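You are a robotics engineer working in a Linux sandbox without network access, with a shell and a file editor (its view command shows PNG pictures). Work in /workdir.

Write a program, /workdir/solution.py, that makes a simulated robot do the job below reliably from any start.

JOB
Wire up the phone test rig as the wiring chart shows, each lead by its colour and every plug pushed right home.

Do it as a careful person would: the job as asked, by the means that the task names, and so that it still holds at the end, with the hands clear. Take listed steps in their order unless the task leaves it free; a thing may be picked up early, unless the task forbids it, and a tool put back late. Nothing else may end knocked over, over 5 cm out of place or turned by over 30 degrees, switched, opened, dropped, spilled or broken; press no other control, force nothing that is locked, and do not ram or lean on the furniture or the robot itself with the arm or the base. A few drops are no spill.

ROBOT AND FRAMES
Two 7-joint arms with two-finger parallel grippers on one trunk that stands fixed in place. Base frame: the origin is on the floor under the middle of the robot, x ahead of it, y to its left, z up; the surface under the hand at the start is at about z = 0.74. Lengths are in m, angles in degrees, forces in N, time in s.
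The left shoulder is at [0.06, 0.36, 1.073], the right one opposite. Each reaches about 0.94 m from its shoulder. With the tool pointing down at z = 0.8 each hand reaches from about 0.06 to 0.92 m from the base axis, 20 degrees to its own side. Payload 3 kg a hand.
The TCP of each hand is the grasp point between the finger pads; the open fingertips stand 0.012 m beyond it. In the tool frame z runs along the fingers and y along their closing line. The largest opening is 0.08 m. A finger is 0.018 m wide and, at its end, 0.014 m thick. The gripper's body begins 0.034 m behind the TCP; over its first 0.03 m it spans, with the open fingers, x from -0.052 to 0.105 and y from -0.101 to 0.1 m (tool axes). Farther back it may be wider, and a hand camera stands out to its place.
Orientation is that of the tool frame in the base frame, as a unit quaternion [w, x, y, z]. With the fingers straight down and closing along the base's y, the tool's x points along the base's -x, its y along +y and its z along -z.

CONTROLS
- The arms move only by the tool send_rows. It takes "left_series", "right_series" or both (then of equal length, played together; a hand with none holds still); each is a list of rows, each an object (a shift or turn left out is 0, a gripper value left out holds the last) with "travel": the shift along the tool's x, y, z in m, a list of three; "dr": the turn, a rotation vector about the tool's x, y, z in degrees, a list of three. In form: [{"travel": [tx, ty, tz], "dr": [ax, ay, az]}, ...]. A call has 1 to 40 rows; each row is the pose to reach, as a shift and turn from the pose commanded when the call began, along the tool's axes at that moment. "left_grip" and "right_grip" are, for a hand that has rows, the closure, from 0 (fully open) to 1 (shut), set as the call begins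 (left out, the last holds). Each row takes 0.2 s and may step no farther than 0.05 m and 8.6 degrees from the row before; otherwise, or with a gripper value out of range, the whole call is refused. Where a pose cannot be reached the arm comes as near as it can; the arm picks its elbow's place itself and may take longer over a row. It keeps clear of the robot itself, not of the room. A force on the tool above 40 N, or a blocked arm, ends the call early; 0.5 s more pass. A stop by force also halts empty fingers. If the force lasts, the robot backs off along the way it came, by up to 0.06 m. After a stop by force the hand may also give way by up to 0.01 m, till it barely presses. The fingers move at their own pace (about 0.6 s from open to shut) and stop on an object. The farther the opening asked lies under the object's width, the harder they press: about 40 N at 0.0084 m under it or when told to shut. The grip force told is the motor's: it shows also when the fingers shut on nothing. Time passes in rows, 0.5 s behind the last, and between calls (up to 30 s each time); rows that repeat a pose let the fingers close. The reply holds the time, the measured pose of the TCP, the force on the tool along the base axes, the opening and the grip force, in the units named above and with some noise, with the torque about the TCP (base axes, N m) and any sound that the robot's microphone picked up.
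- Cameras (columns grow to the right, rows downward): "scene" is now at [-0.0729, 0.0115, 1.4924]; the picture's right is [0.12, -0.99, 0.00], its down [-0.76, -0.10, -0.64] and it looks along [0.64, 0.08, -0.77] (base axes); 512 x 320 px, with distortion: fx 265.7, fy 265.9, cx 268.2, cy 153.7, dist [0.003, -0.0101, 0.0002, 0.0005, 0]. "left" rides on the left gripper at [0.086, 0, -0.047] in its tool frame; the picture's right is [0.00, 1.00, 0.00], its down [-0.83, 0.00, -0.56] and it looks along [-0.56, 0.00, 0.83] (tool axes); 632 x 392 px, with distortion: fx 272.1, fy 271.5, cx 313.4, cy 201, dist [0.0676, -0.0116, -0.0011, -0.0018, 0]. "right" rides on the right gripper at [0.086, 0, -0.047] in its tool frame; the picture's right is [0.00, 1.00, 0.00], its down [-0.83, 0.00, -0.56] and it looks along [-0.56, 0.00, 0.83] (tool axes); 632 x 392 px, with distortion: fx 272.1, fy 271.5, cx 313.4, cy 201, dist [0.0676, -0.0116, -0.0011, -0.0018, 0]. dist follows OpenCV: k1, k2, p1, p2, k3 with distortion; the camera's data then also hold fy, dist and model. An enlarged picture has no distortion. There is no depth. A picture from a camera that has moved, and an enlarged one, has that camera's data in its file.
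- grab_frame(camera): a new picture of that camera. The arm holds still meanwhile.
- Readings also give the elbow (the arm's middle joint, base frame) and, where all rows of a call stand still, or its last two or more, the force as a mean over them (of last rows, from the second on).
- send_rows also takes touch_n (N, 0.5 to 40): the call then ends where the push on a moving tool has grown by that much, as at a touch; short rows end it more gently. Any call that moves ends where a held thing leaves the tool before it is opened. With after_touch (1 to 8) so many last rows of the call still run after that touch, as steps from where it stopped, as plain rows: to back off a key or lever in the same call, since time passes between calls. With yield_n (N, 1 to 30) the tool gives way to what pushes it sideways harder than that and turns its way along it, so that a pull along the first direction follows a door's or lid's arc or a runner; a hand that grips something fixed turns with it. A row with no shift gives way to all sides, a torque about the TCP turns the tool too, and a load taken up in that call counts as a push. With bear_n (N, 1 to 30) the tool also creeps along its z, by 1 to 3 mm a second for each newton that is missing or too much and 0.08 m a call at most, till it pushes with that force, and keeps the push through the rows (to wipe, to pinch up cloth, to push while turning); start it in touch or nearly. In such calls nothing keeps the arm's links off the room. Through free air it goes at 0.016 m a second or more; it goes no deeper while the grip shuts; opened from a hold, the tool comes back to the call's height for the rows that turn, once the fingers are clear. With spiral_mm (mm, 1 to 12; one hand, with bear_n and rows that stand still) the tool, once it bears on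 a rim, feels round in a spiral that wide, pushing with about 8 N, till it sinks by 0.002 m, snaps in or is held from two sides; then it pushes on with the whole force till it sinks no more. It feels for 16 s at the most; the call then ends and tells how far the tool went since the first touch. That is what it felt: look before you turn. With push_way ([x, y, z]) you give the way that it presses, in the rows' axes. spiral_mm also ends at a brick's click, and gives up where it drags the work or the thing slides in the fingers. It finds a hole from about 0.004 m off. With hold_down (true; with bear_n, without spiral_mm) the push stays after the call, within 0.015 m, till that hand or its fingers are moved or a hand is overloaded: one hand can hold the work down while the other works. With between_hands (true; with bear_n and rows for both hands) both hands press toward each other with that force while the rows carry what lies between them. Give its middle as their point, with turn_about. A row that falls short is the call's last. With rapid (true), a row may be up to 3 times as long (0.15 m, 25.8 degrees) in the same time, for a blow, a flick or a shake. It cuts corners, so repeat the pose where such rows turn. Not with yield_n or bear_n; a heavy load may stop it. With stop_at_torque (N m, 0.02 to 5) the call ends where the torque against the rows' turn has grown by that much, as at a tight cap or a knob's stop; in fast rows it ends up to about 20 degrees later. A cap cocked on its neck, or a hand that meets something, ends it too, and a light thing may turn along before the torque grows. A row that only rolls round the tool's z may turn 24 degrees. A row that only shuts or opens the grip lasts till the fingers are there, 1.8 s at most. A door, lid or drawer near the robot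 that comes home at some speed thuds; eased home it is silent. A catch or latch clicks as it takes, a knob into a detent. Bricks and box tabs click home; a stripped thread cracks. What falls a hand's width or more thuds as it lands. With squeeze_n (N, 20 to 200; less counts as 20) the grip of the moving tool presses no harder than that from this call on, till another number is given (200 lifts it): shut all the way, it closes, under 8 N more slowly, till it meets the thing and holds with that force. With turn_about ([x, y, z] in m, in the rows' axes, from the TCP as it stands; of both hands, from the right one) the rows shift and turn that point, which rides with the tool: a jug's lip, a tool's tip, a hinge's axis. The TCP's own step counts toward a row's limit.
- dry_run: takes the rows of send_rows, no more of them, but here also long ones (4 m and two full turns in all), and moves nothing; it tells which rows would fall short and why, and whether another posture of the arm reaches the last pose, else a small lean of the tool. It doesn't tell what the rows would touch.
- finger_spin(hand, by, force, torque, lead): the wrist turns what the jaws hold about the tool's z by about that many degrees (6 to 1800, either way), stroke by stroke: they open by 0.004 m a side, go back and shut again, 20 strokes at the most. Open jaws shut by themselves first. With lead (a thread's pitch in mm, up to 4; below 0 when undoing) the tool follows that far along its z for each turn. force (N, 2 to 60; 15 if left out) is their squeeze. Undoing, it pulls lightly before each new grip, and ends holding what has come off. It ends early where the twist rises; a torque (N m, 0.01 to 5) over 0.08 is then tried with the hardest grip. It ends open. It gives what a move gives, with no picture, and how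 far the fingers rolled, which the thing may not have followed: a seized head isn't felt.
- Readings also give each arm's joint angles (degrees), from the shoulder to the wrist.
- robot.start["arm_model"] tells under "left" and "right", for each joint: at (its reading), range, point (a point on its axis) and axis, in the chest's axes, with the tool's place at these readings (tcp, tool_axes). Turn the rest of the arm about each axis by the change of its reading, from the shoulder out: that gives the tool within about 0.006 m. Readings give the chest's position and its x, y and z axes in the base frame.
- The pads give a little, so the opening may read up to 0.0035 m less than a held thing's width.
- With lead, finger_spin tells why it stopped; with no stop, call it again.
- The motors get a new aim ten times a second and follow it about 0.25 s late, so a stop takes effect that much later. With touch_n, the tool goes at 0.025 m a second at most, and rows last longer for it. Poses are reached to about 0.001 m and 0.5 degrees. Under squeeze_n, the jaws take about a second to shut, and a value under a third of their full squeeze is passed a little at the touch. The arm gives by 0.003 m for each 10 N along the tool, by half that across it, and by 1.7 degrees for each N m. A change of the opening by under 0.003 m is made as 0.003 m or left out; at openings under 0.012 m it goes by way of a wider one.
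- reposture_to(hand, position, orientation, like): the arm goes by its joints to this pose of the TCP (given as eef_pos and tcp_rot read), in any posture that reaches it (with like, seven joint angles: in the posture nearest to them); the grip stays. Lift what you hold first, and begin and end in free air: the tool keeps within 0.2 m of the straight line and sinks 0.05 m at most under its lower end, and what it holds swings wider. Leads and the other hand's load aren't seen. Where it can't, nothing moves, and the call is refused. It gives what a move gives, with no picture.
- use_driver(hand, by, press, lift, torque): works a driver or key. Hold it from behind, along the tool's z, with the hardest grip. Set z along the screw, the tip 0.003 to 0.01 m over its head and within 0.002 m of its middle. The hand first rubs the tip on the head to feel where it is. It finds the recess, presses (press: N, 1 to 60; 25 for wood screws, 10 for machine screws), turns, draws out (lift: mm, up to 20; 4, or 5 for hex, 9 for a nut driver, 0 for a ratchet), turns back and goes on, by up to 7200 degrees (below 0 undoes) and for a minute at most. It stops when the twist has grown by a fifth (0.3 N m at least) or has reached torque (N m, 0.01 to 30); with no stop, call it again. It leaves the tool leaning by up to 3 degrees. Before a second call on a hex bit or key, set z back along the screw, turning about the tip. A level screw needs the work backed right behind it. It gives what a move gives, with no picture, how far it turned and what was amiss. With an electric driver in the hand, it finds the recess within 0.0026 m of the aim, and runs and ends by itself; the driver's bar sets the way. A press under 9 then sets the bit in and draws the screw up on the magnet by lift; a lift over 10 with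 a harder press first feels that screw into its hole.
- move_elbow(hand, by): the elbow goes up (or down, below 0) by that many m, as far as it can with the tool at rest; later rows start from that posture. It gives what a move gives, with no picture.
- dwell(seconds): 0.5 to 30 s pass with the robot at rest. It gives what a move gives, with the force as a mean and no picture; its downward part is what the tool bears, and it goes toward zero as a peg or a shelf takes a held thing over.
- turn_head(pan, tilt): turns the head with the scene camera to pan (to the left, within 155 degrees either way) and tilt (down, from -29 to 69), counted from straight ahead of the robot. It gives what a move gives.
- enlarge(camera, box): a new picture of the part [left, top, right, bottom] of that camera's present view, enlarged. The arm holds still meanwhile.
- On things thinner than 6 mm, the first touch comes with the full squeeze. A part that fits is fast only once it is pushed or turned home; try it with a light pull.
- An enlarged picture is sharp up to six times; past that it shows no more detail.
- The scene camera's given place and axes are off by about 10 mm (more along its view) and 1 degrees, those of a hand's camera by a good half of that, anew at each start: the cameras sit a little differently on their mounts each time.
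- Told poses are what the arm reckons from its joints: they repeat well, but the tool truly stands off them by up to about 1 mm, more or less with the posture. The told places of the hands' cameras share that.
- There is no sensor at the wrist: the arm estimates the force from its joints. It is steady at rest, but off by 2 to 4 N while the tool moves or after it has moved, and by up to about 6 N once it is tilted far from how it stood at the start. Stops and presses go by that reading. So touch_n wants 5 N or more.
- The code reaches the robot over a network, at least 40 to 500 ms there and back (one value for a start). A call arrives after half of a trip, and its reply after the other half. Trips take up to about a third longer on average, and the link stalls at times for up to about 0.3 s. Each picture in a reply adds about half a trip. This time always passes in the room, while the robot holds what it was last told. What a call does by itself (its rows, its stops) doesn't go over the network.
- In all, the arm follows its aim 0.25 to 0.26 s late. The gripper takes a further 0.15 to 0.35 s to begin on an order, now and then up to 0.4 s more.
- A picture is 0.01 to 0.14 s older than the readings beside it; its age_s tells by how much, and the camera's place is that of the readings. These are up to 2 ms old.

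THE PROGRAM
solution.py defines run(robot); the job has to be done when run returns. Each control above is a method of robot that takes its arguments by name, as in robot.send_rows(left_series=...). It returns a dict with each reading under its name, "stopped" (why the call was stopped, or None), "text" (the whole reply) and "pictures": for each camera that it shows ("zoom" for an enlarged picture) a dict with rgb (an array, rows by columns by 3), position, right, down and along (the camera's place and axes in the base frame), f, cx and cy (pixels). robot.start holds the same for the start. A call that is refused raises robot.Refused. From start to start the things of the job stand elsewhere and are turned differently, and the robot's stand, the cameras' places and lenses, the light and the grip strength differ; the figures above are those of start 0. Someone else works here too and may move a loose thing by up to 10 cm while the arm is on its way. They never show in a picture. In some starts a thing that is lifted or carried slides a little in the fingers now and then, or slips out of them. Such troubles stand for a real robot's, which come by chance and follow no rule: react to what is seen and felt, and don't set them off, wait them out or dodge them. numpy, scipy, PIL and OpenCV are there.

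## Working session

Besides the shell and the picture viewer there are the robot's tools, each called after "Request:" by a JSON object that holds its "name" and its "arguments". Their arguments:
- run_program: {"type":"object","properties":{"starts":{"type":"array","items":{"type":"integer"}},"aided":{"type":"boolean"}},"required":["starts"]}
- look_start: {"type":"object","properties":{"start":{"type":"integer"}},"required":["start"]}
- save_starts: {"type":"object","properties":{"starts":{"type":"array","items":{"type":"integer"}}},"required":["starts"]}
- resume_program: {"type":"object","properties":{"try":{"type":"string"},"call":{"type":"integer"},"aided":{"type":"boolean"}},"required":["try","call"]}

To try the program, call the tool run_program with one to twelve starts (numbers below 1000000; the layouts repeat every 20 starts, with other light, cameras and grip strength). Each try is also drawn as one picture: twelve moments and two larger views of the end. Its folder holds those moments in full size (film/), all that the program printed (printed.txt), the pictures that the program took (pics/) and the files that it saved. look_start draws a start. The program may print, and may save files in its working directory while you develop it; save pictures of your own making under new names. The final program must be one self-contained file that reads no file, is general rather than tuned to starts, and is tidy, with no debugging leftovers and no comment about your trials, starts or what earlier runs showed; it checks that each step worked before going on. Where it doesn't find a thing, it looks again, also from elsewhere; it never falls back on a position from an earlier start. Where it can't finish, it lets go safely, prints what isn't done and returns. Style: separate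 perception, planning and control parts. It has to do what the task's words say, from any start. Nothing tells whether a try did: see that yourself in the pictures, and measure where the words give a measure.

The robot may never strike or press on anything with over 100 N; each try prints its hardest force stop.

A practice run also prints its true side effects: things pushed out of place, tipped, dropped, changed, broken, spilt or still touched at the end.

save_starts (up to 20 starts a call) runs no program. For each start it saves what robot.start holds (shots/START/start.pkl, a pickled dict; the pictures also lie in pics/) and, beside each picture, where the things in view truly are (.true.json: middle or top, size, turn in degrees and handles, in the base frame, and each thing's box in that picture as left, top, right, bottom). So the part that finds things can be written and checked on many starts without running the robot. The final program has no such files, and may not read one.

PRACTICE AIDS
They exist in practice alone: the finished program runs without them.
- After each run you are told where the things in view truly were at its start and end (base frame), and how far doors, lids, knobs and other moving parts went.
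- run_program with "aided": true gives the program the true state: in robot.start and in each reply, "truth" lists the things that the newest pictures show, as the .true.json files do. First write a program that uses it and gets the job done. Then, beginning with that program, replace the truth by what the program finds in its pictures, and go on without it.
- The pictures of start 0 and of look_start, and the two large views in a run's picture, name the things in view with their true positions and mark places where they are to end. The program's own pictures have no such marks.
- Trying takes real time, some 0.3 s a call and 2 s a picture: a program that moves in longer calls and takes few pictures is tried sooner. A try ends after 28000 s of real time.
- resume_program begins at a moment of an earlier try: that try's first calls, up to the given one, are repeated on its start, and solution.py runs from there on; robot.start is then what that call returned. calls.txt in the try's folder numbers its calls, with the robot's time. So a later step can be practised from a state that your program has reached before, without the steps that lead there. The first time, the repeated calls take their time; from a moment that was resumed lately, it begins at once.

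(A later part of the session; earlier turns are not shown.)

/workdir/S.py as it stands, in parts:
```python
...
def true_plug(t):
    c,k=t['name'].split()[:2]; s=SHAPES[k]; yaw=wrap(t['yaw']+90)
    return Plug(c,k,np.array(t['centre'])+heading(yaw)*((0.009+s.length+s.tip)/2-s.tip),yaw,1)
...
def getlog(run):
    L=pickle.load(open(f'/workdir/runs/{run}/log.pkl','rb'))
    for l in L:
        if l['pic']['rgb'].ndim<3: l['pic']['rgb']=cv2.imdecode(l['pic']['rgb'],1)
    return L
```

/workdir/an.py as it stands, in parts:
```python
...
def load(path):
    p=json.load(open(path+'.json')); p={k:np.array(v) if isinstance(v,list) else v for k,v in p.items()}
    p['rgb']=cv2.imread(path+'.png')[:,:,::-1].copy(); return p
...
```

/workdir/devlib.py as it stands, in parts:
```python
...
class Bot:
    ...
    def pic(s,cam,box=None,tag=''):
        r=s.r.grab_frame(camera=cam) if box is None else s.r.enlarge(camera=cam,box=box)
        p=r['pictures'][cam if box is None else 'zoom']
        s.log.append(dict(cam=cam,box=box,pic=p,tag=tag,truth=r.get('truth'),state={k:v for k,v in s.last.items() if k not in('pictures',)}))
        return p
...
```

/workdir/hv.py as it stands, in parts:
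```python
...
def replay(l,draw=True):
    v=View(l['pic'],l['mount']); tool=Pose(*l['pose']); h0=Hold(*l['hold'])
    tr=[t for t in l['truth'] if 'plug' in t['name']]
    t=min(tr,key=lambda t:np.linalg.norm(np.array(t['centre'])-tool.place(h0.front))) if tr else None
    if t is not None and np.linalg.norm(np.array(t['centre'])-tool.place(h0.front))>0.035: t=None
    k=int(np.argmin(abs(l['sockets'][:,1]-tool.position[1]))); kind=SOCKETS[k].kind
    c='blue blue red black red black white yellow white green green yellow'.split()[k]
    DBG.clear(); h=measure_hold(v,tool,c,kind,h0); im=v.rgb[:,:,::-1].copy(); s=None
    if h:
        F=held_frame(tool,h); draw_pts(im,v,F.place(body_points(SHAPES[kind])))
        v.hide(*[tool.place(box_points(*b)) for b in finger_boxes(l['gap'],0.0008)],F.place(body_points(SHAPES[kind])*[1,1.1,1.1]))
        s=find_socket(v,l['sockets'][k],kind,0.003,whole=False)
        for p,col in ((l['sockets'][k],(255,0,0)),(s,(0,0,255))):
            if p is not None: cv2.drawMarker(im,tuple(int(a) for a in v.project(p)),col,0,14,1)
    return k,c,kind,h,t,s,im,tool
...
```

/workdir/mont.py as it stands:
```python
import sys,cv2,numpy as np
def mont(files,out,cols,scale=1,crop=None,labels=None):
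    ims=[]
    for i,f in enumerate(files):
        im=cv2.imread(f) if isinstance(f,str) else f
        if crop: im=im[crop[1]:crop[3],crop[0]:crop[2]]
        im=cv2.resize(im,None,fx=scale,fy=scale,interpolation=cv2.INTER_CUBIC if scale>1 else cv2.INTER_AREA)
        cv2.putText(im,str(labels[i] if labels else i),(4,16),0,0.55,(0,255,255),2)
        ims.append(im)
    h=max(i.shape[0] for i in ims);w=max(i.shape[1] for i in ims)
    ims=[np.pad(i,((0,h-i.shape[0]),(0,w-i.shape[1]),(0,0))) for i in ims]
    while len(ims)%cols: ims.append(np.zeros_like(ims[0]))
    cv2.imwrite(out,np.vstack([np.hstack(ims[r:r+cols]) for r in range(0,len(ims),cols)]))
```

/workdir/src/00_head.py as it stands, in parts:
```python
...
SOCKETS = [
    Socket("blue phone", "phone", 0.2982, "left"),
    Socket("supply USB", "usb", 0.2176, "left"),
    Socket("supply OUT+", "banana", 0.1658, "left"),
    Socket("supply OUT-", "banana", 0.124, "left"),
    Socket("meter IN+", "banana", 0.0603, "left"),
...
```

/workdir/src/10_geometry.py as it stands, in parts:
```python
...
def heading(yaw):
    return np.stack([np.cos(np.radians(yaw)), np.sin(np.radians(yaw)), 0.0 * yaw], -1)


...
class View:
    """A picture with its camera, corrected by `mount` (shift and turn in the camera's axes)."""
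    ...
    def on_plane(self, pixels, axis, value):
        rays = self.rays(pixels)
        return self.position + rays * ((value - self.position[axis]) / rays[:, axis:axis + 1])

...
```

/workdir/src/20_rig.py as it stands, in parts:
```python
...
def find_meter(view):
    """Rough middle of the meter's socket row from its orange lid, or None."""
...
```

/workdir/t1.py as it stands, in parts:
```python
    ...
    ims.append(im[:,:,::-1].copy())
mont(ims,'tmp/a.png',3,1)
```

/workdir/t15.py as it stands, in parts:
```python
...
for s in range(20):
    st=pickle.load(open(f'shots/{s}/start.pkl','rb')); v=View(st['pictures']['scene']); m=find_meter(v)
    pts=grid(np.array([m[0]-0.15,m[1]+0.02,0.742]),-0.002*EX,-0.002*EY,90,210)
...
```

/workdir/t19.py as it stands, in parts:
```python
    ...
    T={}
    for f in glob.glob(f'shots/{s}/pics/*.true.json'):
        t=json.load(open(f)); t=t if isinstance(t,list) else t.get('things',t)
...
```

View /workdir/runs/016_start10/film.png

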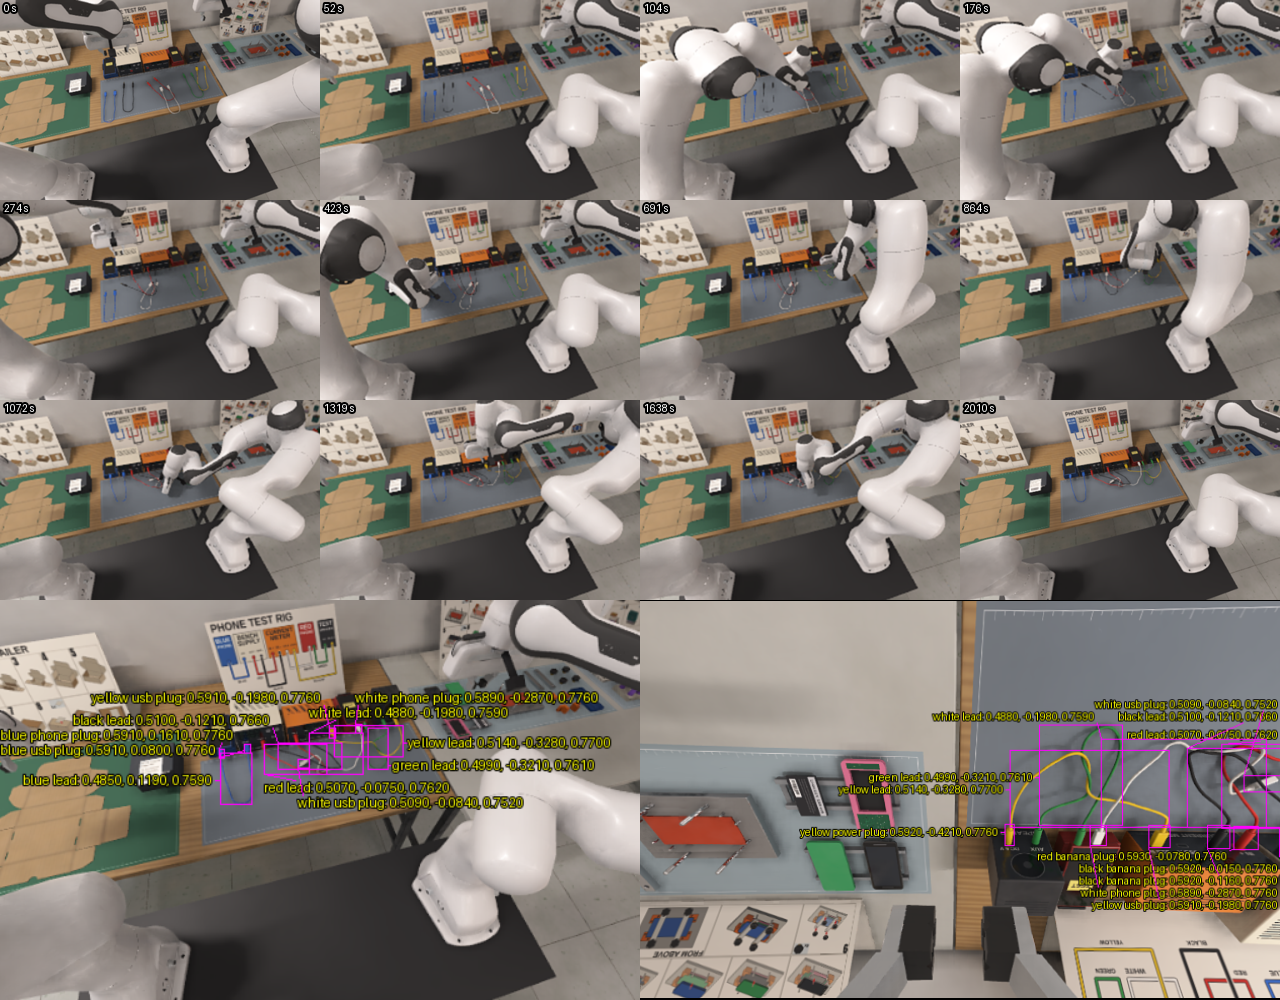

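```bash
cd /workdir; ls shots/0/pics; python3 - <<'E'
import json,glob
d=json.load(open(glob.glob('shots/0/pics/*scene.true.json')[0])); print(str(d)[:900])
E
cat src/20_rig.py | head -60; cat t11.py | head -40
```

```text
000_left.json
000_left.png
000_left.true.json
000_right.json
000_right.png
000_right.true.json
000_scene.json
000_scene.png
000_scene.true.json
{'time_s': 0.0, 'things': [{'name': 'blue lead', 'centre': [0.577, 0.336, 0.742], 'corners': [[0.666, 0.308, 0.744], [0.535, 0.392, 0.742], [0.507, 0.361, 0.742], [0.632, 0.263, 0.744]], 'top_z': 0.744, 'box': [188, 129, 227, 158]}, {'name': 'blue phone plug', 'centre': [0.681, 0.297, 0.744], 'size': [0.013, 0.008, 0.042], 'yaw': -125.0, 'tilt': 90, 'foot_top_z': [0.74, 0.748], 'box': [218, 124, 226, 130]}, {'name': 'blue usb plug', 'centre': [0.649, 0.251, 0.744], 'size': [0.016, 0.009, 0.046], 'yaw': -125.0, 'tilt': 90, 'foot_top_z': [0.74, 0.749], 'box': [227, 129, 236, 137]}, {'name': 'red lead', 'centre': [0.539, 0.069, 0.742], 'corners': [[0.629, 0.067, 0.745], [0.487, 0.109, 0.742], [0.468, 0.072, 0.742], [0.611, 0.013, 0.745]], 'top_z': 0.745, 'box': [259, 140, 289, 173]}, {'name': 'red banana plug', 'centre': [0.653, 0.059, 0.745], 'size': [0.011, 0.011, 0.054], 'yaw': -110.0, '

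# ======================================================================
# Perception: the rig and its sockets
# ======================================================================

def find_meter(view):
    """Rough middle of the meter's socket row from its orange lid, or None."""
    step = 0.002
    points = grid(np.array([0.70, 0.0, TABLE_Z + METER_HEIGHT]), -step * EX, -step * EY, 150, 300)
    hsv = cv2.cvtColor(view.sample(points), cv2.COLOR_RGB2HSV)
    orange = (hsv[..., 0] > 6) & (hsv[..., 0] < 19) & (hsv[..., 1] > 170) & (hsv[..., 2] > 80)
    mask = (orange & view.shows(points)).astype(np.uint8)
    for operation in (cv2.MORPH_CLOSE, cv2.MORPH_OPEN):
        mask = cv2.morphologyEx(mask, operation, np.ones((7, 7)))
    count, labels, stats, _ = cv2.connectedComponentsWithStats(mask)
    for k in sorted(range(1, count), key=lambda k: -stats[k, 4]):
        if 0.14 < stats[k, 2] * step < 0.21 and 0.06 < stats[k, 3] * step < 0.13:
            lid = points[labels == k]
            middle = (lid.min(0) + lid.max(0)) / 2
            return np.array([middle[0] - 0.045, middle[1], TABLE_Z + SOCKET_HEIGHT])
    return None


def line_strength(rgb, step):
    """Stands out where a thin, light grey line is drawn on a dark or coloured face."""
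    grey = np.log(rgb.min(2).astype(np.float32) + 25)
    return cv2.GaussianBlur(grey, (0, 0), 0.0002 / step) - cv2.GaussianBlur(grey, (0, 0), 0.0009 / step)


def socket_template(kind, step, blur):
    shapes = SOCKET_OUTLINES[kind]
    rows, columns = (int((shapes[-1][k] + 0.0015) / step) for k in (-1, 0))
    z, y = np.mgrid[-rows:rows + 1, -columns:columns + 1] * step
    drawn = np.zeros(z.shape, np.float32)
    for shape in shapes:
        off = np.hypot(y, z) - shape[0] if len(shape) == 1 else np.maximum(abs(y) - shape[0], abs(z) - shape[1])
        drawn += np.exp(-0.5 * (off / blur) ** 2)
    return drawn - cv2.GaussianBlur(drawn, (0, 0), 0.0009 / step, borderType=cv2.BORDER_CONSTANT)


def best_match(scores):
    """Row and column of the highest score, from the middle and to part of a pixel, and that score."""
    i, j = np.unravel_index(np.argmax(scores), scores.shape)
    if not (0 < i < scores.shape[0] - 1 and 0 < j < scores.shape[1] - 1):
        return 0.0, 0.0, 0.0

    def vertex(a, b, c):
        return 0.5 * (a - c) / (a - 2 * b + c - 1e-9)

    return (i + vertex(*scores[i - 1:i + 2, j]) - scores.shape[0] // 2,
            j + vertex(*scores[i, j - 1:j + 2]) - scores.shape[1] // 2, float(scores[i, j]))


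def socket_scores(view, place, kind, reach, step, blur):
    """How well the socket's outline matches at each shift within `reach` of `place`."""
    template = socket_template(kind, step, blur)
    extra = int(reach / step)
    points = grid(place, -step * EZ, -step * EY, template.shape[0] // 2 + extra, template.shape[1] // 2 + extra)
    lines = line_strength(view.sample(points), step) * view.shows(points)
    scores = cv2.matchTemplate(lines.astype(np.float32) + 1e-4 * np.cos(np.arange(lines.shape[1], dtype=np.float32)),
from S import *
st=pickle.load(open('shots/0/start.pkl','rb'))
C=pickle.load(open('tmp/cal.pkl','rb'))
for s in (0,3,4,10,17):
    L=pickle.load(open(f'runs/004_start{s}/log.pkl','rb'))
    for l in L:
        if l['tag']=='top':
            side=l['cam']; K=Kinematics(st,side)
            v=View(l['pic'],C[s,side][0]); S=C[s,side][1]; fx=S[5,0]
            t0=time.time(); M=TableMap(v,S.mean(0)-np.mean([q.offset for q in SOCKETS])*EY)
            sv=camera_pose(v.position,attitude(0,-25)); q,_=K.follow(K.rest,K.forward(K.rest)[0].path_to([sv]))
            ob=Obstacles(device_boxes(S)+[standing_box(a,b+0.1*EX,0.82) for a,b in M.bulky])
            PL=Planner(M,ob,ob,lambda g:K.best_posture(q,g),set())
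            for c,ks in ({'blue':(0,1),'red':(2,4),'black':(3,5)} if side=='left' else {'white':(6,8),'yellow':(7,11),'green':(9,10)}).items():
                P=distinct(sum([M.find_plugs(c,k) for k in KINDS[c]],[]))[:2]; P.sort(key=lambda p:-p.front[1])
                o=[]
                for k,p,m in zip(ks,P,P[::-1]):
                    p=p._replace(kind=SOCKETS[k].kind); t1=time.time()
                    g=PL.plug_step(p,S[k],20)
                    o.append(g and (k,int(g.grasp.lean),int(g.grasp.yaw-p.yaw),int(g.grasp.clutter),DBG['posture']['room']))
                    if not g:
                        r=PL.shift_step(p,S[k],m.front,1 if k==ks[1] else -1); o.append(('shift',k,np.round(p.front[:2]-[fx,S[0,1]],3),p.yaw,r and (np.round(r.grasp[1:],3),np.round(r.way[-1].position[:2]-[fx,S[0,1]],3)),round(time.time()-t1,1)))
                print(s,c,str(o).replace('np.float64','').replace('array',''))
            print('   t',round(time.time()-t0,1))
```

```bash
cd /workdir; cat > lay.py <<'E'
from S import *
import glob
BGR={'blue':(255,80,0),'red':(0,0,255),'black':(0,0,0),'white':(255,255,255),'yellow':(0,220,255),'green':(0,170,0)}
COL='blue blue red black red black white yellow white green green yellow'.split()
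ims=[]
for s in range(20):
    st=pickle.load(open(f'shots/{s}/start.pkl','rb'))
    T={}
    for f in glob.glob(f'shots/{s}/pics/*.true.json'):
        for t in json.load(open(f))['things']: T[(t['name'],tuple(t['centre']))]=t
    m=find_meter(View(st['pictures']['scene']))
    im=np.full((170,400,3),150,np.uint8)
    if m is None: ims.append(im); continue
    m[0]=min((0.605,0.655,0.705),key=lambda x:abs(x-m[0]))
    px=lambda p:(int(200-(p[1]-m[1])*500),int(10+(m[0]-p[0])*500))
    for k,so in enumerate(SOCKETS): cv2.line(im,px([m[0]+0.02,m[1]+so.offset]),px([m[0],m[1]+so.offset]),BGR[COL[k]],3)
    for t in T.values():
        c=t['name'].split()[0]
        if t['name'].endswith('lead'): cv2.polylines(im,[np.array([px(p) for p in t['corners']])],True,BGR[c],1)
        elif 'plug' in t['name']:
            p=true_plug(t); cv2.line(im,px(p.front),px(p.front-0.03*heading(p.yaw)),BGR[c],4)
    cv2.putText(im,f'{s} {m[0]} {m[1]:.2f}',(2,165),0,0.45,(0,0,0)); im[:,0]=0; im[0]=0
    ims.append(im)
cv2.imwrite('tmp/a.png',np.vstack([np.hstack(ims[i:i+4]) for i in range(0,20,4)]))
E
python3 lay.py
```

```text
(no output)
```

View /workdir/tmp/a.png

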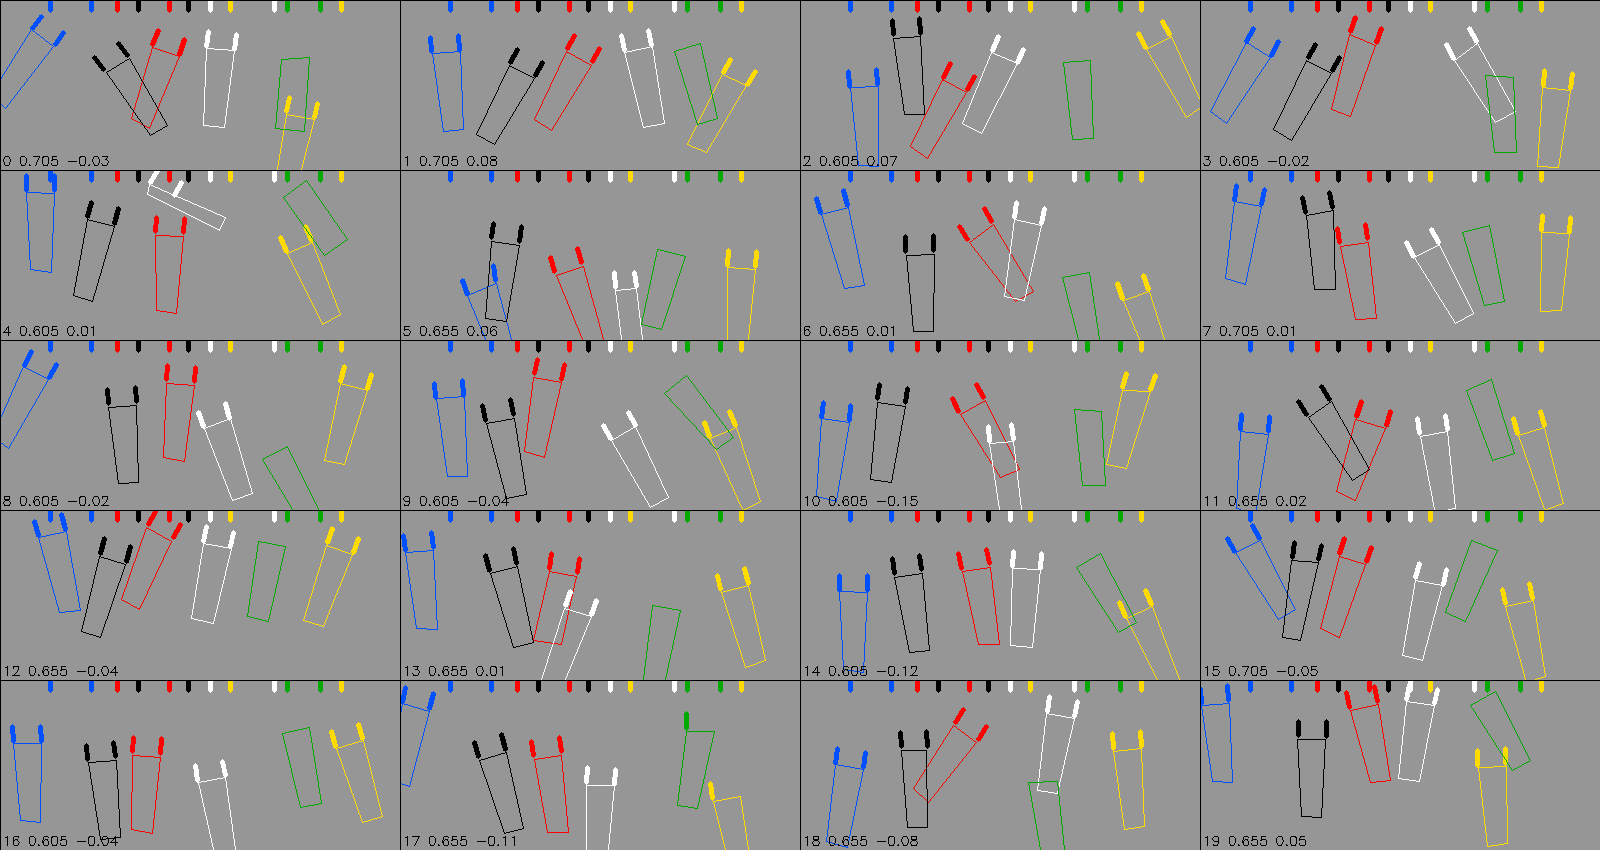

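```bash
cd /workdir; python3 - <<'E'
from S import *
L=getlog('010_start17')
idx=[i for i,l in enumerate(L) if l['cam']=='left' and l['pic']['rgb'].shape[1]==632 and l['tag'] in('table_view','calibrate','survey','look_closely','top')]
for i in idx: print(i,L[i]['tag'],np.round(L[i]['pic']['position'],3),np.round(L[i]['pic']['along'],2),round(L[i]['pic']['f']))
print(L[-1]['sockets'][0] if 'sockets' in L[-1] else None)
print({t['name'] for l in L for t in l['truth'] or []})
E
cat runs/016_start13/printed.txt | tail -20 | cut -c1-300
```

```text
14 calibrate [0.541 0.065 0.952] [ 0.56 -0.   -0.83] 410
15 calibrate [ 0.524 -0.011  0.916] [ 0.65  0.38 -0.65] 411
16 calibrate [0.47  0.064 0.887] [ 0.91  0.   -0.41] 411
17 calibrate [0.522 0.14  0.917] [ 0.65 -0.38 -0.65] 411
18 calibrate [0.465 0.066 0.949] [ 0.76  0.   -0.65] 410
19 survey [0.524 0.107 1.072] [ 0.16 -0.   -0.99] 272
28 survey [0.525 0.105 1.072] [ 0.16 -0.   -0.99] 272
36 survey [0.524 0.106 1.071] [ 0.16 -0.   -0.99] 272
43 survey [0.524 0.106 1.072] [ 0.16  0.   -0.99] 272
50 survey [0.525 0.107 1.071] [ 0.16 -0.   -0.99] 272
94 survey [0.524 0.105 1.07 ] [ 0.16  0.   -0.99] 272
100 survey [0.526 0.106 1.072] [ 0.16 -0.   -0.99] 272
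103 survey [0.525 0.106 1.071] [ 0.16 -0.   -0.99] 272
108 survey [0.524 0.107 1.071] [ 0.16 -0.   -0.99] 272
110 survey [0.525 0.106 1.071] [ 0.16 -0.   -0.99] 272
[0.6521 0.2091 0.7749]
{'green lead', 'blue phone plug', 'yellow lead', 'green audio plug', 'red lead', 'blue lead', 'black banana plug', 'white usb plug', 'yellow usb plug', 'white phone plug', 'blue usb plug', 'red banana plug', 'white lead', 'yellow power plug', 'black lead'}
Going on from a new look: the left hand fell short (stopped in row 8 (left hand): the force on the tool passed its limit at 40 N (the readings are from after the stop); the commanded pose is now the measured one).
All twelve plugs are home.
```

View /workdir/shots/13/pics/000_left.png

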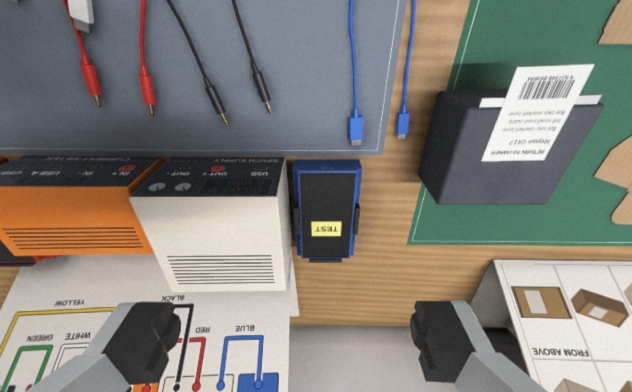

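```bash
cd /workdir; python3 - <<'E'
from S import *
st=pickle.load(open('shots/13/start.pkl','rb'))
v=View(st['pictures']['left'])
cv2.imwrite('tmp/a.png',cv2.resize(v.rgb[50:220,400:620,::-1],None,fx=4,fy=4,interpolation=cv2.INTER_CUBIC))
print(v.on_plane([[420,170],[438,93]],2,0.74))
for z in (0.80,0.81,0.82,0.83):
    print(z,v.on_plane([[438,204],[548,204],[476,91],[600,97],[514,67],[594,64],[481,162]],2,z)[:,:2].round(3).tolist())
for s in (0,3,7,8,17,19,10,14):
    st=pickle.load(open(f'shots/{s}/start.pkl','rb')); v=View(st['pictures']['scene']); m=find_meter(v)
    print(s,m.round(3))
E
```

```text
[[0.6783 0.4336 0.74  ]
 [0.5784 0.4313 0.74  ]]
0.8 [[0.694, 0.439], [0.694, 0.567], [0.563, 0.44], [0.572, 0.555], [0.544, 0.466], [0.544, 0.533], [0.637, 0.471]]
0.81 [[0.687, 0.434], [0.687, 0.557], [0.561, 0.435], [0.569, 0.545], [0.543, 0.46], [0.542, 0.524], [0.632, 0.464]]
0.82 [[0.68, 0.428], [0.68, 0.547], [0.559, 0.429], [0.567, 0.535], [0.541, 0.453], [0.541, 0.515], [0.627, 0.458]]
0.83 [[0.673, 0.423], [0.673, 0.537], [0.557, 0.424], [0.564, 0.526], [0.539, 0.447], [0.539, 0.507], [0.622, 0.451]]
0 [ 0.695 -0.029  0.776]
3 [ 0.611 -0.019  0.776]
7 [0.7   0.014 0.776]
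8 [ 0.601 -0.024  0.776]
17 [ 0.659 -0.108  0.776]
19 [0.669 0.05  0.776]
10 [ 0.629 -0.151  0.776]
14 [ 0.606 -0.118  0.776]
```

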